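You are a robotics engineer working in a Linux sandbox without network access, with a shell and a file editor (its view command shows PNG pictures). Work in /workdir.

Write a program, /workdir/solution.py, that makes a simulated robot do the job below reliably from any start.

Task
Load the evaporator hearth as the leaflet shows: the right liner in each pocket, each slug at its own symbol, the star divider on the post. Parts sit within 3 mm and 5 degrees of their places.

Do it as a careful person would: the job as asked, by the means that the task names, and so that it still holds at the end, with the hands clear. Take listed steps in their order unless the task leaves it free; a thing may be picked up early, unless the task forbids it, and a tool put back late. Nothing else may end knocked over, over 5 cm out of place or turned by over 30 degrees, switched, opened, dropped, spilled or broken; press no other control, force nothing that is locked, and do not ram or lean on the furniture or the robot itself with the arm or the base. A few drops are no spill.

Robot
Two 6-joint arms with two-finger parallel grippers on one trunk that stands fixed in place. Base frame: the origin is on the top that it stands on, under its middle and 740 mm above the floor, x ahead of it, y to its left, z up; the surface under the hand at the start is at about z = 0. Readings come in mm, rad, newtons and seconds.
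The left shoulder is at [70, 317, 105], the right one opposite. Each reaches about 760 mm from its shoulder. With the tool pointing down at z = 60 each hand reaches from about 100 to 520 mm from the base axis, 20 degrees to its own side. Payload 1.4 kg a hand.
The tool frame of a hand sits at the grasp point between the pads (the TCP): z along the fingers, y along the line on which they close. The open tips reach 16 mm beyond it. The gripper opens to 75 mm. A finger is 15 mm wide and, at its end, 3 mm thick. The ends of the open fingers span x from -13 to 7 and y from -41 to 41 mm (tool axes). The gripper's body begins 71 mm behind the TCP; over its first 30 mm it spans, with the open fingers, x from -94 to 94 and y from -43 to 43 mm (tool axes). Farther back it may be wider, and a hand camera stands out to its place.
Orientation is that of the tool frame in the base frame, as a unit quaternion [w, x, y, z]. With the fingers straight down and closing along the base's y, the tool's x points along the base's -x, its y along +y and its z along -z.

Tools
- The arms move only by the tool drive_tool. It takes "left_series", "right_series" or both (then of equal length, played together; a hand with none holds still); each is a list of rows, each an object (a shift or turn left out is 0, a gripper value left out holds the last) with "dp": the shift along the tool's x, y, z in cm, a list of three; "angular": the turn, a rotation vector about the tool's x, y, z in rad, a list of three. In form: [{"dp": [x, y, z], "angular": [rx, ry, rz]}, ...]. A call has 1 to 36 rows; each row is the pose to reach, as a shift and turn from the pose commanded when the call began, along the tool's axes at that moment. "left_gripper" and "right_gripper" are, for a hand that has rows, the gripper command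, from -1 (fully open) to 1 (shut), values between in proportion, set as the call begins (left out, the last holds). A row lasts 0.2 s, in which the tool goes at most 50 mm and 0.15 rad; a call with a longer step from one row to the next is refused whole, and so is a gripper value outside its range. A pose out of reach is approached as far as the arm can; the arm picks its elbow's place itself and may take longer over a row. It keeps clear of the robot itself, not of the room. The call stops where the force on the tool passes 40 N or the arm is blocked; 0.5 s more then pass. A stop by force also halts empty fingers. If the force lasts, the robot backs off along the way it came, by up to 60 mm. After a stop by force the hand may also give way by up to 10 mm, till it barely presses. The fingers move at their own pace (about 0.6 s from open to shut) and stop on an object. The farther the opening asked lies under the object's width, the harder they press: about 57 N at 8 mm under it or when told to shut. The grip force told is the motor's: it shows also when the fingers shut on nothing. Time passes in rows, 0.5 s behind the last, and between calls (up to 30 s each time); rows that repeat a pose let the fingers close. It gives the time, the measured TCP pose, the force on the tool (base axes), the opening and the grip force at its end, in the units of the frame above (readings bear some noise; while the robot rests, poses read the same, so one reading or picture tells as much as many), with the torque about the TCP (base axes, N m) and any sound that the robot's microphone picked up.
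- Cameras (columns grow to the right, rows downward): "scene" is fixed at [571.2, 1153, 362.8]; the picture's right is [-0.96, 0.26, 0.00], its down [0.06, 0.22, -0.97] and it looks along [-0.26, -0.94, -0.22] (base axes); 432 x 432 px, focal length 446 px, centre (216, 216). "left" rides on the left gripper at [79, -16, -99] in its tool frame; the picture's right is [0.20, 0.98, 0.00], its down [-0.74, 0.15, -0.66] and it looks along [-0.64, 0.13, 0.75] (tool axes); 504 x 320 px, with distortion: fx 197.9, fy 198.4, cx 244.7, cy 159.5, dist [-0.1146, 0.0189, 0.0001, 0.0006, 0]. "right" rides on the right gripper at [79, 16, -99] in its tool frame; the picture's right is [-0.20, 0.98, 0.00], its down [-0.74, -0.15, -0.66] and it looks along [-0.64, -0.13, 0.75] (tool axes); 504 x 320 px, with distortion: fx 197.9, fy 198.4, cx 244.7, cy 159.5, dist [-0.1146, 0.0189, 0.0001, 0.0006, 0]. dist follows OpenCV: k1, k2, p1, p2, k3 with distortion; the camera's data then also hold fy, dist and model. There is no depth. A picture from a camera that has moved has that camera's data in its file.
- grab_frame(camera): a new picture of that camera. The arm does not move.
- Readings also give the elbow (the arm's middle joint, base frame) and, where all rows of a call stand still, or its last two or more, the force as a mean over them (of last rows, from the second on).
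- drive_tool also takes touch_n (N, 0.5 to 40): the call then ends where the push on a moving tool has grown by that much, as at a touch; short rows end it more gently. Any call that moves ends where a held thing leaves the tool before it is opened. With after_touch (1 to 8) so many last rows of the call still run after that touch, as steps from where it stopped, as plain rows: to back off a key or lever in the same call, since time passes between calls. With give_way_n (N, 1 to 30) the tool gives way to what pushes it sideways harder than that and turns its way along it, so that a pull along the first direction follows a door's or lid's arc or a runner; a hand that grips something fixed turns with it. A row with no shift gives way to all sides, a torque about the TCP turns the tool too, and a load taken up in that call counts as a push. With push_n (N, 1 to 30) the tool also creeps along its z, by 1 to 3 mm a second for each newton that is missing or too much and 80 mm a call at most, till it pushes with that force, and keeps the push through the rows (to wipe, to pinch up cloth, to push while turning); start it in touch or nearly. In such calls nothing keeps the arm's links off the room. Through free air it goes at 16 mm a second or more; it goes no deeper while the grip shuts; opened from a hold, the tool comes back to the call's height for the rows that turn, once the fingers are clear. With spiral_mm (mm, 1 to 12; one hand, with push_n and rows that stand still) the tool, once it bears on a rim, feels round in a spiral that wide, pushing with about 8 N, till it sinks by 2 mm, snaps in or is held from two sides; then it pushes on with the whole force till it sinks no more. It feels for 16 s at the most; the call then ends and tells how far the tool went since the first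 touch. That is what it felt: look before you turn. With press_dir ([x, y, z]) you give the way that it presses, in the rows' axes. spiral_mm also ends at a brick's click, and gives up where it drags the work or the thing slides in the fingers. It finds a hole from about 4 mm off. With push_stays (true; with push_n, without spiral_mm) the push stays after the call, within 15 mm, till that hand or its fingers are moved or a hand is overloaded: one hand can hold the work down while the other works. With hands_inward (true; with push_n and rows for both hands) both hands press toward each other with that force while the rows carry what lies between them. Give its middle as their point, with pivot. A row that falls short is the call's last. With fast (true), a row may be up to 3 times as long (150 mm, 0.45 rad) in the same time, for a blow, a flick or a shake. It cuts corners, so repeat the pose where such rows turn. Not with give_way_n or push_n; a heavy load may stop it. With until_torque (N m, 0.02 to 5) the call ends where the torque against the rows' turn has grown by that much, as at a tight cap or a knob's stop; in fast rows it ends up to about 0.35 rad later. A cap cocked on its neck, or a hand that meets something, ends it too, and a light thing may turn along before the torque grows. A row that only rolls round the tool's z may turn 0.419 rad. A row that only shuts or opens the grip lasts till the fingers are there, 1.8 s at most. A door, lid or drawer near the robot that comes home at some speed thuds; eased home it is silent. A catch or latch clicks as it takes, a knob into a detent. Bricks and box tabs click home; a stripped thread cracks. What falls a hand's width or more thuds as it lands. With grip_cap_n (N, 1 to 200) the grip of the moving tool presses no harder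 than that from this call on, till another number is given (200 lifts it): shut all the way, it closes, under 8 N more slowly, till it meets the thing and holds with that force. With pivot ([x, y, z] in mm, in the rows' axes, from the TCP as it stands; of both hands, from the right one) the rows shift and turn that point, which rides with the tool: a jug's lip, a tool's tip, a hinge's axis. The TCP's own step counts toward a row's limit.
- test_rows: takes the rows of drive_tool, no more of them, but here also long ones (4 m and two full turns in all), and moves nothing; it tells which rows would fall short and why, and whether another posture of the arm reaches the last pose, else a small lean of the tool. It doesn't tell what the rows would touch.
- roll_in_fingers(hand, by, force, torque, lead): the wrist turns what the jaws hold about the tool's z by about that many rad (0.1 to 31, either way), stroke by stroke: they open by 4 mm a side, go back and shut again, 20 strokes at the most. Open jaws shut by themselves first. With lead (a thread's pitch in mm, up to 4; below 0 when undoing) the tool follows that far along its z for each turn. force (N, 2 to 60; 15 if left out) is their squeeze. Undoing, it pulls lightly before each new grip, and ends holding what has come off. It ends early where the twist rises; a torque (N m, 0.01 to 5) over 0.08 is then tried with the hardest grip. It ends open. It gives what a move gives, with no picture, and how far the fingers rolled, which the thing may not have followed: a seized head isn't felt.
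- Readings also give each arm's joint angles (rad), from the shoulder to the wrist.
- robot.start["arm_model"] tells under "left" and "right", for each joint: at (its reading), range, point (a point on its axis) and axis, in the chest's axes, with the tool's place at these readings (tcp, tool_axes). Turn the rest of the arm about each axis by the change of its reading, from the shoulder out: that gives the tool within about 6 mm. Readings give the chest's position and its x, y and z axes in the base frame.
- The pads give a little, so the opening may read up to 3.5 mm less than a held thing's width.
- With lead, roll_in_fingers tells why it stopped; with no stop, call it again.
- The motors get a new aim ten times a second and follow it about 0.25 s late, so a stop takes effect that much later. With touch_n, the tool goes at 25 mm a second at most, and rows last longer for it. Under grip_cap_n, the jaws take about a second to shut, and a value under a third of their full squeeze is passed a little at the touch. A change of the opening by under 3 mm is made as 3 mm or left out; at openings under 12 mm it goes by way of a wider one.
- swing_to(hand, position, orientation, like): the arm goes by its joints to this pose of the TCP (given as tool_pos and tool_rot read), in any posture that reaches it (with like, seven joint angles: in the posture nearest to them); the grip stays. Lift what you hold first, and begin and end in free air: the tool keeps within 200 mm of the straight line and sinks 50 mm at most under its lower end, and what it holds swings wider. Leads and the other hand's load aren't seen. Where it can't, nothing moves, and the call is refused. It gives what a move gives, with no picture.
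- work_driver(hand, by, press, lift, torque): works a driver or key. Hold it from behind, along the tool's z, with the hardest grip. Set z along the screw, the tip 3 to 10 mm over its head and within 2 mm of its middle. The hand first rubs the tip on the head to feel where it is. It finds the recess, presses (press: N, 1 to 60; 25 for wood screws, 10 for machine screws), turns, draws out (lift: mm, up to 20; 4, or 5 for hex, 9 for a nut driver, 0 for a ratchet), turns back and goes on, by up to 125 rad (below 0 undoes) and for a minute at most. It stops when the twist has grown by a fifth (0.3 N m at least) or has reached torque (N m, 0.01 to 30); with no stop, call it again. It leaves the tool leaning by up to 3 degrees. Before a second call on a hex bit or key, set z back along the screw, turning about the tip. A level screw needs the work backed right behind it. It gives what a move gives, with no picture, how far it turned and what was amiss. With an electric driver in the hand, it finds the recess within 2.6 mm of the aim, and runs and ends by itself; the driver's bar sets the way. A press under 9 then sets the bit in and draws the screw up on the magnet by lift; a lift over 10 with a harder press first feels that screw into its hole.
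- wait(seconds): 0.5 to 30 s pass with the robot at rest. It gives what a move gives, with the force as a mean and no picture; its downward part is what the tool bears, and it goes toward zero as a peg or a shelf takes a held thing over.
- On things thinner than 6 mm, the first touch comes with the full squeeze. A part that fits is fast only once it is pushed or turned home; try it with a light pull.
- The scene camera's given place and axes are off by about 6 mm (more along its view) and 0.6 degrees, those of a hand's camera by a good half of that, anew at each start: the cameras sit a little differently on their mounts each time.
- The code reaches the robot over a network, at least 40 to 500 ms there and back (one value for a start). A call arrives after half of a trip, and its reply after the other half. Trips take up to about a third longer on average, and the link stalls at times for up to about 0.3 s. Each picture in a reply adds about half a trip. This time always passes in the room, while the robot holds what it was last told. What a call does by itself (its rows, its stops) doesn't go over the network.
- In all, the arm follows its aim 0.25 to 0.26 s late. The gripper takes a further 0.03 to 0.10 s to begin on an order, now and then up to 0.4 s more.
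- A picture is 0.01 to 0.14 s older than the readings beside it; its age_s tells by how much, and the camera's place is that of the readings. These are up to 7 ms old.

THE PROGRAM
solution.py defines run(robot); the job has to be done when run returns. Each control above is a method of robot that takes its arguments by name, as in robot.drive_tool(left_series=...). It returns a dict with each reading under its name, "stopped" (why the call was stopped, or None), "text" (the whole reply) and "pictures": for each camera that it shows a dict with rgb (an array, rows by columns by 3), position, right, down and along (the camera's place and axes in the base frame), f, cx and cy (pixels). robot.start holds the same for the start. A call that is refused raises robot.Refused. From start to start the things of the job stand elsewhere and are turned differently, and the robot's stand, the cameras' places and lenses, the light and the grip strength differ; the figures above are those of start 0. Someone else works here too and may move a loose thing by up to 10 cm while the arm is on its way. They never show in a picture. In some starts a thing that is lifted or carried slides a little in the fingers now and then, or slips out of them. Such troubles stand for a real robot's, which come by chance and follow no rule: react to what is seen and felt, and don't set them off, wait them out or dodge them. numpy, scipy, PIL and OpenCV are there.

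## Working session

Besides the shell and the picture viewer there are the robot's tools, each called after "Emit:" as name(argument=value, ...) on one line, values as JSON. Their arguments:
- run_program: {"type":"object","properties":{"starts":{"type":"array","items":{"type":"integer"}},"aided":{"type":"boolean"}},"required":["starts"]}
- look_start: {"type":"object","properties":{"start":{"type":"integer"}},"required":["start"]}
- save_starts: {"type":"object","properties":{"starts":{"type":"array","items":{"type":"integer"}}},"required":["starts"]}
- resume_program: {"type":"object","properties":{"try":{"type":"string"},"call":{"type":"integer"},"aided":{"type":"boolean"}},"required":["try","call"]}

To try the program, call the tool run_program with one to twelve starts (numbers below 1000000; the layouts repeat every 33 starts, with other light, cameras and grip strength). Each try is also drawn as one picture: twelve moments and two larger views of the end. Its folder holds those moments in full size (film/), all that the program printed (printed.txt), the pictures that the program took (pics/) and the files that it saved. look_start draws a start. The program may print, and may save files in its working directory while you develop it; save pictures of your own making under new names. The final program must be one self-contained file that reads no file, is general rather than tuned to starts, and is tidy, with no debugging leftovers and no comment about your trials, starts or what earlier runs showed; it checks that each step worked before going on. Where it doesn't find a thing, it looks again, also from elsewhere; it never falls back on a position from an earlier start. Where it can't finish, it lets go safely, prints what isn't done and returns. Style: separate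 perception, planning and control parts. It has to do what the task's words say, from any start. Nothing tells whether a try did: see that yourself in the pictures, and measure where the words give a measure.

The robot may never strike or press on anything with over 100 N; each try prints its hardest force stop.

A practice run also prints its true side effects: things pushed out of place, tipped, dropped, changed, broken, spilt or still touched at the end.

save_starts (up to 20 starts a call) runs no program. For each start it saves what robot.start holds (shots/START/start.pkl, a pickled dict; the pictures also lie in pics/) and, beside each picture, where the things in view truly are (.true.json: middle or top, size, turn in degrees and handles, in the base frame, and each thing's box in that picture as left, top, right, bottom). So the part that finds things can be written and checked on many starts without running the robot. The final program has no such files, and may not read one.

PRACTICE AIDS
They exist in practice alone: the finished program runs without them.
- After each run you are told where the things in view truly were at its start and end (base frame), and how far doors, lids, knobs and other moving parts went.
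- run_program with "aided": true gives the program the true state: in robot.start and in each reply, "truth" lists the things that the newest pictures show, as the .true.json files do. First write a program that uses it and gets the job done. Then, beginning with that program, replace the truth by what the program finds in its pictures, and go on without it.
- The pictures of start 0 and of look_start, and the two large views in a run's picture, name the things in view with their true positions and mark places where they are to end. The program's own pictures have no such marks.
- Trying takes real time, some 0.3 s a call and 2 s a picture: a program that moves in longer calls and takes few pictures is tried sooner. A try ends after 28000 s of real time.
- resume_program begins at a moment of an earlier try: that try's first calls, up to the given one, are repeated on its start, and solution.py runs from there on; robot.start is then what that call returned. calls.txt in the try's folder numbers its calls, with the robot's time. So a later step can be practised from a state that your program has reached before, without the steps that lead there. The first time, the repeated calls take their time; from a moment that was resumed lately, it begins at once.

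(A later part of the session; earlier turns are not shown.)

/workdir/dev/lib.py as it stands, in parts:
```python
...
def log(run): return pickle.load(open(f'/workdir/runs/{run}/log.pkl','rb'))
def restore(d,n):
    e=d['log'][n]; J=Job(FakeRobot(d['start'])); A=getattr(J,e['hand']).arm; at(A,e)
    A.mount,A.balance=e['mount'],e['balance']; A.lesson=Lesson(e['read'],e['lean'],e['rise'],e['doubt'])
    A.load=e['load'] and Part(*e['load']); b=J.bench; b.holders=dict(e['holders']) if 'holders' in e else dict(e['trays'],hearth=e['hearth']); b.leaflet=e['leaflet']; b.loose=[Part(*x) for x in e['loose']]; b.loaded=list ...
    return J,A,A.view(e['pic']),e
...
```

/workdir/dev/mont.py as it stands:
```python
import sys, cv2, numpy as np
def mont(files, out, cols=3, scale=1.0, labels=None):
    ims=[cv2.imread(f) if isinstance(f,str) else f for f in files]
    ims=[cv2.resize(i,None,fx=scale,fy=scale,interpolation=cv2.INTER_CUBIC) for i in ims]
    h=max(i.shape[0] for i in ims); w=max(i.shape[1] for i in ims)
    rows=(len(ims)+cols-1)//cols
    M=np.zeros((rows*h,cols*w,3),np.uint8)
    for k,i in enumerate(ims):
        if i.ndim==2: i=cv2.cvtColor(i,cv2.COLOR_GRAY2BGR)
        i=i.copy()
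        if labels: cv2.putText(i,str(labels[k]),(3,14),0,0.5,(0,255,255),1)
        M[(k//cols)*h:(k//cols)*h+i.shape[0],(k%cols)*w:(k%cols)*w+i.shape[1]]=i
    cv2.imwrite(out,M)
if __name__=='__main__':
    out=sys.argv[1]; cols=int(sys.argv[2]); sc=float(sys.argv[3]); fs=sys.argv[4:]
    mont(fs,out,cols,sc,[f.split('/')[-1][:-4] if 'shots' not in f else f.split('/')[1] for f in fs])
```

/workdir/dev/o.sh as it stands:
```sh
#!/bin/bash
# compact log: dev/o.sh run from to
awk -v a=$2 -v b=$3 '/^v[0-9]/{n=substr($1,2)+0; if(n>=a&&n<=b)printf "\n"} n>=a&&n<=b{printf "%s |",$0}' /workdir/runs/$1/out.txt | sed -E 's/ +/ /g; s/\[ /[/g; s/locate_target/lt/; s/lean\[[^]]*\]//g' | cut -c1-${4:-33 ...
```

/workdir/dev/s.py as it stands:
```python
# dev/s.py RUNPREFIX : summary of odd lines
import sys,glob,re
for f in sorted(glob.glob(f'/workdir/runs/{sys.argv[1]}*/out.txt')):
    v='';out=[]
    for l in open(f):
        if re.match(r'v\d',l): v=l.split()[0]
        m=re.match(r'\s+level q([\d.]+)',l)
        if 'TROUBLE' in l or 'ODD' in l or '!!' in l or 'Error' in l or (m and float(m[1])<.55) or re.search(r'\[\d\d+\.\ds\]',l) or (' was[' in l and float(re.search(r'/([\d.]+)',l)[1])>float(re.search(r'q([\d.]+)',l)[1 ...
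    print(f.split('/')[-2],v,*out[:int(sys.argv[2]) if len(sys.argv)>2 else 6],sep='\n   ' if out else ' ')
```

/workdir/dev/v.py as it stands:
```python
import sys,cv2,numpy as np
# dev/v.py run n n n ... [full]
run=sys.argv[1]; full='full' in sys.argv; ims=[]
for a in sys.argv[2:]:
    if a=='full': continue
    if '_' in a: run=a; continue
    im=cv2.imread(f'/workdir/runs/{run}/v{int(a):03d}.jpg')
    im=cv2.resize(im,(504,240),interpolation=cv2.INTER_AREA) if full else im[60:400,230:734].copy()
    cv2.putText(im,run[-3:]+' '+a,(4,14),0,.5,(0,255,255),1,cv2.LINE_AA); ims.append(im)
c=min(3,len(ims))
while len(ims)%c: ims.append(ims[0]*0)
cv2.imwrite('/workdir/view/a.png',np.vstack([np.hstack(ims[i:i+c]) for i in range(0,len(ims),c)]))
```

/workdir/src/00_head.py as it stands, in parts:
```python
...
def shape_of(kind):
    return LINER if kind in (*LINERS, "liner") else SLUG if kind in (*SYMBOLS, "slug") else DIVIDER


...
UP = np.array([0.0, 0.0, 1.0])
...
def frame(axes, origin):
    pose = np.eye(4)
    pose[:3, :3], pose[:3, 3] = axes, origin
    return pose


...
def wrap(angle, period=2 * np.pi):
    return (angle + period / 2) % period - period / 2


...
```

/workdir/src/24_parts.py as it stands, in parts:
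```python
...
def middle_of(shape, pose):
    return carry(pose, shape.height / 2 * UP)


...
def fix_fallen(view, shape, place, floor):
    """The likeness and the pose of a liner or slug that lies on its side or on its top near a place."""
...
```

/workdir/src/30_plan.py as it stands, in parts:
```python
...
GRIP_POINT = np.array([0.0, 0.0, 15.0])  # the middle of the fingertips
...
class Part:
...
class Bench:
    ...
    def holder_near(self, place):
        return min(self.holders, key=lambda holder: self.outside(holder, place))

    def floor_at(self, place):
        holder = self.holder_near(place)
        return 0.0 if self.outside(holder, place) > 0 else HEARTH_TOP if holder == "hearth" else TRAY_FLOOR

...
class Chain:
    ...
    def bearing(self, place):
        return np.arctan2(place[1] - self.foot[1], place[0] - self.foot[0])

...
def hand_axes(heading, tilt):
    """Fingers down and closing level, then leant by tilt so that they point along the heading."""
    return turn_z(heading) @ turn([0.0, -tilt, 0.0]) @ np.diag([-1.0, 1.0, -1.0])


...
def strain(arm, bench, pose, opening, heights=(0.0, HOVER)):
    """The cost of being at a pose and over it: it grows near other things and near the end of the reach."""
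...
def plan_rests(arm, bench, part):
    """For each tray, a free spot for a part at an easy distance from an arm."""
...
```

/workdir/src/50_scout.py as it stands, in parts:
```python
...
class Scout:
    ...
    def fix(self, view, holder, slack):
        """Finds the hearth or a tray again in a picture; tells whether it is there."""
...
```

Emit:
run_program(starts=[133,134,135,136,137,139], aided=true)

```text
start 133: the program ran to its end; ended at 1772 s after 947 calls; force stops 0; side effects: none; picture: runs/022_start133/film.png
truly, at the start (base frame, mm): molybdenum liner middle [583.0, 406.0, 16.0], turned -103.0 degrees; gold slug middle [119.0, 66.0, 16.0], turned -116.0 degrees; graphite liner middle [532.0, 490.0, 16.0], turned -103.0 degrees; titanium slug middle [128.0, 153.0, 16.0], turned -152.0 degrees; alumina liner middle [499.0, 354.0, 16.0], turned -103.0 degrees; germanium slug middle [215.0, 144.0, 16.0], turned -134.0 degrees; graphite liner middle [567.0, 338.0, 16.0], turned -103.0 degrees; aluminium slug middle [80.0, 114.0, 16.0], turned -143.0 degrees; molybdenum liner middle [515.0, 422.0, 16.0], turned -103.0 degrees; copper slug middle [176.0, 192.0, 16.0], turned -161.0 degrees; graphite liner middle [600.0, 474.0, 16.0], turned -103.0 degrees; silica slug middle [167.0, 105.0, 16.0], turned -125.0 degrees; star divider middle [248.0, -94.0, 23.0], turned 107.0 degrees; leaflet middle [583.0, 66.0, 133.0], turned -138.0 degrees; liner tray middle [549.0, 414.0, 6.0], turned -103.0 degrees; slug tray middle [147.0, 129.0, 6.0], turned -141.0 degrees
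truly, at the end (base frame, mm): molybdenum liner middle [331.0, 234.0, 53.0], turned -136.0 degrees; gold slug middle [330.0, 234.0, 57.0], turned -39.0 degrees; graphite liner middle [318.0, 185.0, 53.0], turned -151.0 degrees; titanium slug middle [318.0, 185.0, 57.0], turned -65.0 degrees; alumina liner middle [354.0, 148.0, 53.0], turned -135.0 degrees; germanium slug middle [354.0, 148.0, 57.0], turned -121.0 degrees; graphite liner middle [405.0, 161.0, 53.0], turned -131.0 degrees; aluminium slug middle [405.0, 161.0, 57.0], turned -109.0 degrees; molybdenum liner middle [418.0, 211.0, 53.0], turned -137.0 degrees; copper slug middle [418.0, 211.0, 57.0], turned -73.0 degrees; graphite liner middle [381.0, 248.0, 53.0], turned -134.0 degrees; silica slug middle [381.0, 248.0, 57.0], turned -67.0 degrees; star divider middle [238.0, 109.0, 51.0], turned 144.0 degrees; glove box middle [-60.0, -647.0, 35.0], turned -131.0 degrees
Trouble: dropped
Trouble: dropped
Trouble: the Al isn't found
Trouble: dropped
Trouble: the right camera can't be brought over [ 244. -656.]
Trouble: the divider isn't found
Trouble: the right camera can't be brought over [ 246. -660.]
Trouble: the right camera can't be brought over [878. -33.]
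Trouble: the divider isn't found
Trouble: the left camera can't be brought over [816. 666.]
Trouble: the divider isn't found
Trouble: the right arm has no free way
Trouble: the right camera can't be brought over [879. -35.]
Trouble: the divider isn't found
Trouble: the right camera can't be brought over [873. -27.]
Trouble: the left camera can't be brought over [791. 658.]
Trouble: the divider isn't found
Trouble: the divider isn't found
Trouble: the right arm has no free way
Trouble: the divider isn't where it was
Trouble: the right camera can't be brought over [869. -32.]
Trouble: the left camera can't be brought over [812. 671.]
Trouble: the divider isn't found
Trouble: the divider isn't found
Trouble: the right camera can't be brought over [ 240. -658.]
Trouble: the right camera can't be brought over [ 155. -750.]
Trouble: the left camera can't be brought over [770. 358.]
Trouble: the left camera can't be brought over [794. 648.]
Trouble: the divider isn't found
Trouble: the divider isn't found
Not done: divider at post.

start 134: the program ran to its end; ended at 650 s after 320 calls; force stops 0; side effects: none; picture: runs/022_start134/film.png
truly, at the start (base frame, mm): molybdenum liner middle [461.0, 435.0, 16.0], turned -161.0 degrees; gold slug middle [159.0, 54.0, 16.0], turned -88.0 degrees; graphite liner middle [504.0, 524.0, 16.0], turned -161.0 degrees; titanium slug middle [126.0, 135.0, 16.0], turned -124.0 degrees; alumina liner middle [372.0, 479.0, 16.0], turned -161.0 degrees; germanium slug middle [207.0, 168.0, 16.0], turned -106.0 degrees; graphite liner middle [395.0, 413.0, 16.0], turned -161.0 degrees; aluminium slug middle [102.0, 78.0, 16.0], turned -115.0 degrees; molybdenum liner middle [438.0, 501.0, 16.0], turned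 -161.0 degrees; copper slug middle [150.0, 193.0, 16.0], turned -133.0 degrees; graphite liner middle [527.0, 458.0, 16.0], turned -161.0 degrees; silica slug middle [183.0, 111.0, 16.0], turned -97.0 degrees; star divider middle [230.0, -98.0, 23.0], turned -127.0 degrees; liner tray middle [450.0, 468.0, 6.0], turned -161.0 degrees; leaflet middle [572.0, 18.0, 133.0], turned -126.0 degrees
truly, at the end (base frame, mm): molybdenum liner middle [418.0, 212.0, 53.0], turned 166.0 degrees; gold slug middle [332.0, 234.0, 57.0], turned -35.0 degrees; graphite liner middle [381.0, 249.0, 53.0], turned 166.0 degrees; titanium slug middle [317.0, 184.0, 57.0], turned -39.0 degrees; alumina liner middle [354.0, 148.0, 53.0], turned 138.0 degrees; germanium slug middle [354.0, 148.0, 57.0], turned -93.0 degrees; graphite liner middle [404.0, 161.0, 53.0], turned 157.0 degrees; aluminium slug middle [404.0, 162.0, 57.0], turned -87.0 degrees; molybdenum liner middle [331.0, 235.0, 53.0], turned 154.0 degrees; copper slug middle [418.0, 212.0, 57.0], turned -150.0 degrees; graphite liner middle [317.0, 184.0, 53.0], turned 153.0 degrees; silica slug middle [381.0, 249.0, 57.0], turned -53.0 degrees; star divider middle [368.0, 198.0, 79.0], turned -75.0 degrees; glove box middle [-60.0, -647.0, 35.0], turned -131.0 degrees; liner tray middle [450.0, 468.0, 6.0], turned -161.0 degrees
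The hearth is loaded.

start 135: the program ran to its end; ended at 149 s after 82 calls; force stops 0; side effects: none; picture: runs/022_start135/film.png
truly, at the start (base frame, mm): molybdenum liner middle [474.0, 395.0, 16.0], turned -123.0 degrees; gold slug middle [208.0, -33.0, 16.0], turned -105.0 degrees; graphite liner middle [454.0, 492.0, 16.0], turned -123.0 degrees; titanium slug middle [201.0, 54.0, 16.0], turned -141.0 degrees; alumina liner middle [377.0, 375.0, 16.0], turned -123.0 degrees; germanium slug middle [288.0, 61.0, 16.0], turned -123.0 degrees; graphite liner middle [435.0, 336.0, 16.0], turned -123.0 degrees; aluminium slug middle [161.0, 7.0, 16.0], turned -132.0 degrees; molybdenum liner middle [415.0, 433.0, 16.0], turned -123.0 degrees; copper slug middle [241.0, 101.0, 16.0], turned -150.0 degrees; graphite liner middle [512.0, 453.0, 16.0], turned -123.0 degrees; silica slug middle [248.0, 14.0, 16.0], turned -114.0 degrees; star divider middle [296.0, -181.0, 23.0], turned 65.0 degrees; liner tray middle [444.0, 414.0, 6.0], turned -123.0 degrees; slug tray middle [224.0, 34.0, 6.0], turned -130.0 degrees; leaflet middle [598.0, 27.0, 133.0], turned -122.0 degrees
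truly, at the end (base frame, mm): molybdenum liner middle [474.0, 395.0, 16.0], turned -123.0 degrees; gold slug middle [208.0, -33.0, 16.0], turned -105.0 degrees; graphite liner middle [454.0, 492.0, 16.0], turned -123.0 degrees; titanium slug middle [201.0, 54.0, 16.0], turned -141.0 degrees; alumina liner middle [377.0, 375.0, 16.0], turned -123.0 degrees; germanium slug middle [288.0, 61.0, 16.0], turned -123.0 degrees; graphite liner middle [473.0, 278.0, 17.0], turned 147.0 degrees; aluminium slug middle [161.0, 7.0, 16.0], turned -132.0 degrees; molybdenum liner middle [415.0, 433.0, 16.0], turned -123.0 degrees; copper slug middle [241.0, 101.0, 16.0], turned -150.0 degrees; graphite liner middle [512.0, 453.0, 16.0], turned -123.0 degrees; silica slug middle [248.0, 14.0, 16.0], turned -114.0 degrees; star divider middle [296.0, -181.0, 23.0], turned 65.0 degrees; glove box middle [-60.0, -647.0, 35.0], turned -131.0 degrees; liner tray middle [444.0, 414.0, 6.0], turned -123.0 degrees
Trouble: dropped
Trouble: the graphite stands otherwise than thought
Trouble: neither hand can take the graphite
Trouble: the graphite stands otherwise than thought
Trouble: neither hand can take the graphite
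Trouble: the graphite stands otherwise than thought
Trouble: neither hand can take the graphite
Trouble: neither hand can take the liner
Trouble: neither hand can take the liner
Trouble: neither hand can take the liner
Trouble: neither hand can take the liner
Trouble: neither hand can take the liner
Not done: graphite at Al, graphite at Ti, graphite at SiO2, alumina at Ge, molybdenum at Cu, molybdenum at Au, Ge at Ge, Ti at Ti, Au at Au, Al at Al, Cu at Cu, SiO2 at SiO2, divider at post.

start 136: the program ran to its end; ended at 505 s after 289 calls; force stops 0; side effects: none; picture: runs/022_start136/film.png
truly, at the start (base frame, mm): molybdenum liner middle [560.0, 353.0, 16.0], turned -110.0 degrees; gold slug middle [110.0, 61.0, 16.0], turned -149.0 degrees; graphite liner middle [518.0, 443.0, 16.0], turned -110.0 degrees; titanium slug middle [165.0, 129.0, 16.0], turned 175.0 degrees; alumina liner middle [471.0, 311.0, 16.0], turned -110.0 degrees; germanium slug middle [233.0, 74.0, 16.0], turned -167.0 degrees; graphite liner middle [537.0, 288.0, 16.0], turned -110.0 degrees; aluminium slug middle [104.0, 122.0, 16.0], turned -176.0 degrees; molybdenum liner middle [494.0, 377.0, 16.0], turned -110.0 degrees; copper slug middle [227.0, 135.0, 16.0], turned 166.0 degrees; graphite liner middle [584.0, 419.0, 16.0], turned -110.0 degrees; silica slug middle [172.0, 67.0, 16.0], turned -158.0 degrees; star divider middle [250.0, -165.0, 23.0], turned -139.0 degrees; liner tray middle [527.0, 365.0, 6.0], turned -110.0 degrees; leaflet middle [582.0, 74.0, 133.0], turned -136.0 degrees; slug tray middle [168.0, 98.0, 6.0], turned -174.0 degrees
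truly, at the end (base frame, mm): molybdenum liner middle [331.0, 235.0, 53.0], turned -132.0 degrees; gold slug middle [110.0, 61.0, 16.0], turned -149.0 degrees; graphite liner middle [317.0, 185.0, 53.0], turned -158.0 degrees; titanium slug middle [165.0, 129.0, 16.0], turned 175.0 degrees; alumina liner middle [354.0, 148.0, 53.0], turned -128.0 degrees; germanium slug middle [298.0, 85.0, 14.0], turned -136.0 degrees; graphite liner middle [405.0, 161.0, 53.0], turned -126.0 degrees; aluminium slug middle [104.0, 122.0, 16.0], turned -176.0 degrees; molybdenum liner middle [418.0, 212.0, 53.0], turned -129.0 degrees; copper slug middle [227.0, 135.0, 16.0], turned 166.0 degrees; graphite liner middle [381.0, 248.0, 53.0], turned -135.0 degrees; silica slug middle [202.0, 73.0, 16.0], turned -168.0 degrees; star divider middle [250.0, -165.0, 23.0], turned -139.0 degrees; glove box middle [-60.0, -647.0, 35.0], turned -131.0 degrees
Trouble: dropped
Trouble: dropped
Trouble: neither hand can take the slug
Trouble: neither hand can take the slug
Trouble: neither hand can take the slug
Trouble: neither hand can take the slug
Trouble: the Ge stands otherwise than thought
Trouble: neither hand can take the Ge
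Trouble: neither hand can take the slug
Trouble: neither hand can take the slug
Trouble: neither hand can take the slug
Trouble: neither hand can take the slug
Not done: Ge at Ge, Ti at Ti, Au at Au, Al at Al, Cu at Cu, SiO2 at SiO2, divider at post.

start 137: the program ran to its end; ended at 698 s after 416 calls; force stops 0; side effects: none; picture: runs/022_start137/film.png
truly, at the start (base frame, mm): molybdenum liner middle [555.0, 322.0, 16.0], turned -160.0 degrees; gold slug middle [182.0, 17.0, 16.0], turned -100.0 degrees; graphite liner middle [597.0, 411.0, 16.0], turned -160.0 degrees; titanium slug middle [168.0, 103.0, 16.0], turned -136.0 degrees; alumina liner middle [465.0, 364.0, 16.0], turned -160.0 degrees; germanium slug middle [254.0, 118.0, 16.0], turned -118.0 degrees; graphite liner middle [489.0, 298.0, 16.0], turned -160.0 degrees; aluminium slug middle [132.0, 53.0, 16.0], turned -127.0 degrees; molybdenum liner middle [531.0, 388.0, 16.0], turned -160.0 degrees; copper slug middle [204.0, 154.0, 16.0], turned -145.0 degrees; graphite liner middle [621.0, 345.0, 16.0], turned -160.0 degrees; silica slug middle [218.0, 68.0, 16.0], turned -109.0 degrees; star divider middle [260.0, -160.0, 23.0], turned 117.0 degrees; leaflet middle [588.0, -15.0, 133.0], turned -137.0 degrees; slug tray middle [193.0, 85.0, 6.0], turned -125.0 degrees
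truly, at the end (base frame, mm): molybdenum liner middle [331.0, 235.0, 53.0], turned -178.0 degrees; gold slug middle [332.0, 235.0, 57.0], turned -41.0 degrees; graphite liner middle [317.0, 184.0, 53.0], turned 136.0 degrees; titanium slug middle [318.0, 184.0, 57.0], turned -107.0 degrees; alumina liner middle [354.0, 147.0, 53.0], turned 164.0 degrees; germanium slug middle [354.0, 147.0, 57.0], turned -28.0 degrees; graphite liner middle [404.0, 161.0, 53.0], turned -175.0 degrees; aluminium slug middle [404.0, 161.0, 57.0], turned -80.0 degrees; molybdenum liner middle [418.0, 212.0, 53.0], turned -174.0 degrees; copper slug middle [418.0, 212.0, 57.0], turned -116.0 degrees; graphite liner middle [381.0, 248.0, 53.0], turned 161.0 degrees; silica slug middle [382.0, 248.0, 57.0], turned -65.0 degrees; star divider middle [368.0, 198.0, 79.0], turned 165.0 degrees; glove box middle [-60.0, -647.0, 35.0], turned -131.0 degrees
Trouble: the graphite can't be set down as it is held
Trouble: the graphite can't be set down as it is held
Trouble: dropped
The hearth is loaded.

start 139: the program ran to its end; ended at 364 s after 141 calls; force stops 0; side effects: none; picture: runs/022_start139/film.png
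truly, at the start (base frame, mm): molybdenum liner middle [566.0, 396.0, 16.0], turned -138.0 degrees; gold slug middle [128.0, 28.0, 16.0], turned -131.0 degrees; graphite liner middle [571.0, 495.0, 16.0], turned -138.0 degrees; titanium slug middle [159.0, 110.0, 16.0], turned -167.0 degrees; alumina liner middle [467.0, 401.0, 16.0], turned -138.0 degrees; germanium slug middle [241.0, 78.0, 16.0], turned -149.0 degrees; graphite liner middle [514.0, 349.0, 16.0], turned -138.0 degrees; aluminium slug middle [103.0, 85.0, 16.0], turned -158.0 degrees; molybdenum liner middle [519.0, 448.0, 16.0], turned -138.0 degrees; copper slug middle [216.0, 135.0, 16.0], turned -176.0 degrees; graphite liner middle [618.0, 443.0, 16.0], turned -138.0 degrees; silica slug middle [184.0, 53.0, 16.0], turned -140.0 degrees; star divider middle [222.0, -183.0, 23.0], turned -158.0 degrees; leaflet middle [555.0, 46.0, 133.0], turned -139.0 degrees; slug tray middle [172.0, 81.0, 6.0], turned -156.0 degrees; liner tray middle [542.0, 422.0, 6.0], turned -138.0 degrees
truly, at the end (base frame, mm): molybdenum liner middle [566.0, 396.0, 16.0], turned -138.0 degrees; gold slug middle [128.0, 28.0, 16.0], turned -131.0 degrees; graphite liner middle [317.0, 185.0, 53.0], turned 179.0 degrees; titanium slug middle [159.0, 110.0, 16.0], turned -167.0 degrees; alumina liner middle [467.0, 401.0, 16.0], turned -138.0 degrees; germanium slug middle [241.0, 78.0, 16.0], turned -149.0 degrees; graphite liner middle [405.0, 161.0, 53.0], turned -166.0 degrees; aluminium slug middle [103.0, 85.0, 16.0], turned -158.0 degrees; molybdenum liner middle [519.0, 448.0, 16.0], turned -138.0 degrees; copper slug middle [216.0, 135.0, 16.0], turned -176.0 degrees; graphite liner middle [464.0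, 306.0, 18.0], turned 159.0 degrees; silica slug middle [184.0, 53.0, 16.0], turned -140.0 degrees; star divider middle [222.0, -183.0, 23.0], turned -158.0 degrees; glove box middle [-60.0, -647.0, 35.0], turned -131.0 degrees
Trouble: dropped
Trouble: neither hand can take the liner
Trouble: the liner stands otherwise than thought
Trouble: the liner stands otherwise than thought
Trouble: neither hand can take the liner
Trouble: the liner stands otherwise than thought
Trouble: neither hand can take the liner
Trouble: neither hand can take the liner
Trouble: neither hand can take the liner
Trouble: the liner stands otherwise than thought
Trouble: neither hand can take the liner
Trouble: neither hand can take the liner
Not done: graphite at SiO2, alumina at Ge, molybdenum at Cu, molybdenum at Au, Ge at Ge, Ti at Ti, Au at Au, Al at Al, Cu at Cu, SiO2 at SiO2, divider at post.
```

```bash
cd /workdir && python3 dev/s.py 022 7 | cut -c1-200; cat > dev/tr.py <<'E'
exec(open('/workdir/dev/lib.py').read())
# dev/tr.py run n...: tilted things
for a in sys.argv[1:]:
    if '_' in a: d=log(a); run=a; continue
    print(run,a,[(x['name'],x['centre'],x['yaw'],x['tilt']) for x in d['log'][int(a)]['truth'] if x.get('tilt',0)>3])
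E
python3 dev/tr.py 022_start133 -1 022_start135 -1 022_start136 -1 022_start139 -1; grep -h "held thing left" runs/0[012]*/out.txt | grep '!!' | cut -c1-120
```

```text
022_start133
   v161
   v34 !! FAULT cock molybdenum [8.8 0.4 0. ]
   v60 !! FAULT drop Au [146.6 63.2 116.9]
   v60 TROUBLE dropped
   v73 !! FAULT drop Al [403.5 161.7 117.8]
   v73 TROUBLE dropped
   v74 stock [] ODD
   v74 stock [] ODD
022_start134
   v96
   v6 !! FAULT cock graphite [7.5 8.6 0. ]
   v65 !! FAULT cock Au [-8.5 9.3 0. ]
   v89 level q0.00 s0.00 None
   v93 fix_held q0.21/0.54/0.54 top[0.1 0.3 4.7] was[-0.4 0.1 -0.2] rot[ 0.3 -0. 0.8]
022_start135
   v11
   v4 !! FAULT drop graphite [433.6 245.6 120.8]
   v4 TROUBLE dropped
   v6 TROUBLE the graphite stands otherwise than thought
   v6 TROUBLE neither hand can take the graphite
   v8 TROUBLE the graphite stands otherwise than thought
   v8 TROUBLE neither hand can take the graphite
   v10 TROUBLE the graphite stands otherwise than thought
022_start136
   v68
   v11 !! FAULT drop graphite [516.9 440.2 120.5]
   v11 TROUBLE dropped
   v38 !! FAULT cock molybdenum [10.1 -1.4 0. ]
   v53 !! FAULT drop Ge [286.1 101.8 117.3]
   v53 TROUBLE dropped
   v54 stock [('slug', 478, 230), ('Cu', 432, 281), ('Ge', 300, 87)] ODD
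   v54 stock [('slug', 300, 87, 'FALLEN'), ('slug', 478, 230), ('Cu', 432, 281)] ODD
022_start137
   v115
   v12 TROUBLE the graphite can't be set down as it is held
   v26 TROUBLE the graphite can't be set down as it is held
   v53 !! FAULT drop molybdenum [520.2 297.5 116.6]
   v53 TROUBLE dropped
022_start139
   v26
   v18 !! FAULT drop graphite [435.6 268.9 119.5]
   v18 TROUBLE dropped
   v19 stock [('alumina', 465, 402)] ODD
   v19 stock [('liner', 465, 307, 'FALLEN'), ('liner', 565, 400, 'FALLEN'), ('liner', 465, 403, 'FALLEN'), ('liner', 508, 446, 'FALLEN')] ODD
   v19 TROUBLE neither hand can take the liner
   v20 TROUBLE the liner stands otherwise than thought
   v20 TROUBLE the left arm can't reach along a straight line
022_start133 -1 [('star divider', [238.0, 109.0, 51.0], 144.0, 28)]
022_start135 -1 [('graphite liner', [473.0, 278.0, 17.0], 147.0, 76)]
022_start136 -1 [('germanium slug', [298.0, 85.0, 14.0], -136.0, 79)]
022_start139 -1 [('graphite liner', [464.0, 306.0, 18.0], 159.0, 75)]
   !! 388.0 stopped in row 5 (left hand): the held thing left the tool; the commanded pose is now the measured one ["lef
   !! 346.9 [ 165.7 -146.4  118. ] 0.4 ["left joints allow a turn about the tool's z of: [2.094, -2.094]", 'stopped in r
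   !! 257.7 [459.8 438.9  61.9] 7.2 ["left joints allow a turn about the tool's z of: [2.094, -2.094]", 'stopped in row 
   !! 413.9 [435.4 485.2 132.8] 17.3 ["left joints allow a turn about the tool's z of: [2.094, -2.094]", 'stopped in row
   !! 266.9 [147.7 -43.2  62.8] 0.0 ["left joints allow a turn about the tool's z of: [1.222, -2.793]", 'stopped in row 
   !! 355.4 [165.6  17.8  63.2] 0.0 ["left joints allow a turn about the tool's z of: [2.094, -2.094]", 'stopped in row 
   !! 235.5 [447.1 344.8  63.6] 8.6 ["left joints allow a turn about the tool's z of: [2.094, -2.094]", 'stopped in row 
```

```bash
cd /workdir && python3 dev/v.py 022_start135 5 6 022_start136 54 022_start139 19 20 022_start133 74 full; dev/o.sh 022_start135 5 6 300; dev/o.sh 022_start139 19 22 400;  dev/o.sh 022_start133 74 96 170; cat > /tmp/a.py <<'E'
exec(open('/workdir/dev/lib.py').read())
P=lambda *a:None
for run,n,kind in (('022_start135',6,'graphite'),('022_start136',54,'Ge'),('022_start139',19,'graphite')):
    J,A,v,e=restore(log(run),n); b=J.bench; sh=shape_of(kind)
    t=[x for x in e['truth'] if x.get('tilt',0)>3][0]; J.left.fix(v,b.holder_near(t['centre']),30.)
    l,p=fix_fallen(v,sh,np.array(t['centre']),b.floor_at(t['centre'])); part=Part(kind,p)
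    b.loose=[q for q in b.loose if np.linalg.norm(q.place-part.place)>30]
    h=np.arctan2(p[1,2],p[0,2]); br=A.chain.bearing(part.place); print(run,l,part.place,'heading rel',np.degrees(wrap(h-br)),len(plan_rests(A,b,part)))
    for r in (0,np.pi,np.pi/2,-np.pi/2):
        row=[]
        for tilt in np.arange(-.6,1.01,.2):
            ax=hand_axes(h+r,tilt); row.append(strain(A,b,frame(ax,middle_of(sh,p)-4*UP-ax@GRIP_POINT),50))
        print('  ',round(np.degrees(wrap(h+r-br))),np.array(row))
E
python3 /tmp/a.py
```

```text
v5 t66 scan/look_at [364.8 179. 192.2] tilt 17 roll 39 open 75.0 F [5.6 -0.9 3.2] | level q0.79 s0.83 d[-0.7 0.5]  rise 1.6 | stock [('molybdenum', 483, 394), ('alumina', 385, 378), ('graphite', 482, 278)] |
v6 t71 pick/locate [481.6 279. 69.4] tilt 6 roll 1 open 60.0 F [0. -0.6 1.6] | level q0.75 s0.53 d[2.6 3.2]  rise 0.6 | cup [0.38, 0.39, 0.49] [-1.5 4.9] 1.35 | TROUBLE the graphite stands otherwise than thought | plan_grasp None | plan_grasp None | plan_grasp None | plan_grasp None | TROUBLE neithe


v19 t162 scan/look_at [342.7 255.6 196.5] tilt 12 roll -1 open 75.1 F [-4. 0.7 -3.5] | level q0.84 s0.94 d[3.6 3.9]  rise -1.6 | stock [('alumina', 465, 402)] ODD | stock [('liner', 465, 307, 'FALLEN'), ('liner', 565, 400, 'FALLEN'), ('liner', 465, 403, 'FALLEN'), ('liner', 508, 446, 'FALLEN')] ODD | plan_grasp None | plan_grasp None | plan_grasp None | plan_grasp None | TROUBLE neither hand can t
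v20 t199 pick/locate [560.1 402.3 59.6] tilt 14 roll 0 open 57.0 F [-3.5 -0.9 -0.3] | level q0.80 s0.56 d[2.3 3.7]  rise -6.1 | cup [0.32, 0.52, 0.37] [4.9 -2.2] 0.0 | TROUBLE the liner stands otherwise than thought | TROUBLE the left arm can't reach along a straight line | TROUBLE the left arm can't reach along a straight line | TROUBLE the left arm can't reach along a straight line | plan_grasp 
v21 t229 pick/locate [467.3 407.4 65.1] tilt 6 roll 0 open 58.1 F [8.7 2.4 1.2] | level q0.65 s0.71 d[-4.5 4.1]  rise -2.5 | cup [0.34, 0.74, 0.41] [5.2 -3.8] 0.0 | TROUBLE the liner stands otherwise than thought | plan_grasp None [1.1s] | plan_grasp None [1.3s] | plan_grasp None | plan_grasp None | TROUBLE neither hand can take the liner |
v22 t246 scan/look_at [495.9 376.7 186.1] tilt 23 roll 40 open 75.1 F [-5.3 0.3 -3.9] | level q0.77 s0.70 d[-1.3 -5.9]  rise -7.8 | stock [('alumina', 468, 403), ('molybdenum', 519, 451), ('molybdenum', 567, 400)] ODD | stock [('alumina', 468, 403), ('molybdenum', 519, 451), ('molybdenum', 567, 400)] ODD |


v74 t440 scan/look_at [377.9 177.2 194.8] tilt 12 roll -1 open 74.9 F [0. -0.3 -3. ] | level q0.82 s0.74 d[2.5 -0.9]  rise 0.1 | stock [] ODD | stock [] ODD |
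v75 t440 look_for/inspect [377.9 177.2 194.2] tilt 11 roll -1 open 74.9 F [0. -0.3 -3. ] | level q0.83 s0.74 d[-0.2 -0.1]  rise 0.1 | seating Al [0.89] | TROUBLE the Al i
v76 t452 pick/locate [172.9 182.2 76. ] tilt 6 roll -52 open 49.9 F [0.8 0.3 2.5] | level q0.79 s0.84 d[1.3 3.3]  rise -0.7 | cup [0.58, 0.58, 0.33] [0.8 -0.1] 0.0 |
v77 t455 pick/locate [175.8 185.4 52.5] tilt 6 roll -54 open 49.9 F [-1.3 -1.4 2.8] | level q0.78 s0.79 d[0.4 0.2]  rise -0.8 | cup [0.57] [-0.1 0.4] 0.0 |
v78 t460 pick/locate [175.3 186.5 34.3] tilt 6 roll -54 open 29.4 F [1.1 -0.1 2.5] | level q0.79 s0.76 d[-0.7 -0.8]  rise -0.8 | cup [0.53] [-0.3 0.1] 0.0 |
v79 t467 place/locate_seat [420.4 210.7 112.5] tilt 6 roll 4 open 29.4 F [-8.2 1.7 -4.5] | fix_held q0.69/0.69/0.70 | level q0.85 s0.54 d[-1.6 1.2]  rise 0.7 |
v80 t469 place/locate_seat [418.2 212.2 100. ] tilt 5 roll 4 open 29.4 F [7. -2.6 0.5] | fix_held q0.62/0.62/0.64 | level q0.77 s0.55 d[0.3 -0.2]  rise -0.2 | step 0.7 4.
v81 t471 place/locate_seat [418.3 210.8 94.2] tilt 6 roll 4 open 29.4 F [8.7 -2.5 1.5] | fix_held q0.62/0.62/0.65 | level q0.79 s0.54 d[-0.5 -1. ]  rise -0.4 | step 0.5 -
v82 t479 work_on/inspect [417.7 209.8 113.7] tilt 5 roll 4 open 39.7 F [-5.8 2.2 -3.2] | level q0.81 s0.59 d[-0.7 -1. ]  rise 0.4 | seating Cu [0.79] |
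v83 t484 pick/locate [162.4 97.9 76.7] tilt 6 roll 0 open 49.6 F [1.7 -0.3 1.6] | level q0.85 s0.70 d[-0.7 1.7]  rise -3.1 | cup [0.75] [0.2 -0.1] 0.0 |
v84 t487 pick/locate [163. 99.2 51.7] tilt 5 roll -0 open 49.6 F [-0.6 0.5 2.7] | level q0.84 s0.68 d[1.1 0.4]  rise -2.9 | cup [0.72] [0. -0.] 0.0 |
v85 t491 pick/locate [164.6 100. 33.8] tilt 6 roll -0 open 29.1 F [-0.5 -0.9 2.5] | level q0.84 s0.66 d[-0.1 -0.3]  rise -2.9 | cup [0.38] [-0.1 -1. ] 0.0 |
v86 t497 place/locate_seat [379.3 249.1 115.3] tilt 5 roll 5 open 29.1 F [-4.1 -0.1 -1. ] | fix_held q0.40/0.40/0.45 | level q0.79 s0.71 d[0.4 1.1]  rise 1.4 |
v87 t500 place/locate_seat [380.7 250. 101.3] tilt 6 roll 5 open 29.1 F [-0.4 -0.9 1.8] | fix_held q0.45/0.48/0.52 | level q0.73 s0.68 d[0. -0.5]  rise 1.5 | step 1.5 7.6
v88 t503 place/locate_seat [380.9 249.3 96.1] tilt 6 roll 5 open 29.1 F [0.3 0.1 3.1] | fix_held q0.50/0.52/0.55 | level q0.76 s0.69 d[0. -0.4]  rise 1.6 | step 1.2 2.4 |
v89 t513 work_on/inspect [379.6 248. 115.5] tilt 6 roll 5 open 40.3 F [0.2 0.3 -2.6] | level q0.81 s0.78 d[-0.4 -1.1]  rise 0.8 | seating Ge [0.72] | seating Ti [0.89] | 
v90 t518 inspect/look_at [397.3 174.7 126.5] tilt 0 roll -32 open 74.9 F [0.5 -0.6 -0.4] | level q0.83 s0.75 d[0.8 -0.4]  rise 1.2 | seating Au [0.42, 0.65] |
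v91 t524 inspect/look_at [400.3 215. 127.7] tilt 0 roll 30 open 74.9 F [7.9 -2.2 2.4] | level q0.86 s0.73 d[-0.6 2.9]  rise 0.7 | seating Au [0.42, 0.65, 0.82] |
v92 t529 scan/look_at [227.5 -59.8 189.7] tilt 17 roll -0 open 74.9 F [1.7 -2.1 -1. ] | level q0.85 s1.00 d[-1.6 1.6]  rise -7.3 |
v93 t535 pick/locate [246. -99.7 83.5] tilt 5 roll -0 open 44.2 F [-2.1 3. 0. ] | level q0.82 s0.94 d[1.1 -1.6]  rise -5.5 |
v94 t537 pick/locate [246.4 -100.3 70.4] tilt 6 roll 0 open 44.2 F [3.7 -8. 1.9] | level q0.80 s0.92 d[0.8 -0.3]  rise -6.2 |
v95 t548 pick/locate [248.2 -99.5 48.6] tilt 6 roll 0 open 23.4 F [0.1 -1. 0. ] | level q0.81 s0.83 d[0.5 0. ]  rise -6.9 | !! FAULT drop divider [275. 156.3 142.1] | TRO
v96 t565 scan/look_at [297.4 181.1 196.1] tilt 12 roll 37 open 74.9 F [1.9 0.3 -0.2] | level q0.83 s0.97 d[1.8 -4.4]  rise 0.6 | level q0.16 s0.53 None |

022_start135 0.49392093342690685 [475.05 279.67] heading rel -136.89012438831108 2
   -137 [inf inf inf inf inf inf inf inf inf]
   43 [inf inf inf  0.  0. inf inf inf inf]
   -47 [inf inf inf inf inf inf inf inf inf]
   133 [inf inf inf inf inf inf inf inf inf]
022_start136 0.5717239332441518 [302.11  84.68] heading rel -4.03119754622302 2
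   -4 [inf inf inf inf inf inf inf inf inf]
   176 [inf inf inf inf inf inf inf inf inf]
   86 [ inf  inf  inf  inf 0.   0.   0.   0.04  inf]
   -94 [ 0.  0.  0.  0.  0. inf inf inf inf]
022_start139 0.5990811813543573 [467.77 310.27] heading rel -134.94660755037407 2
   -135 [inf inf inf inf inf inf inf inf inf]
   45 [ inf  inf 0.83 0.   0.    inf  inf  inf  inf]
   -45 [ inf  inf 0.84 0.   0.   0.   0.   0.    inf]
   135 [inf inf inf inf inf inf inf inf inf]
```

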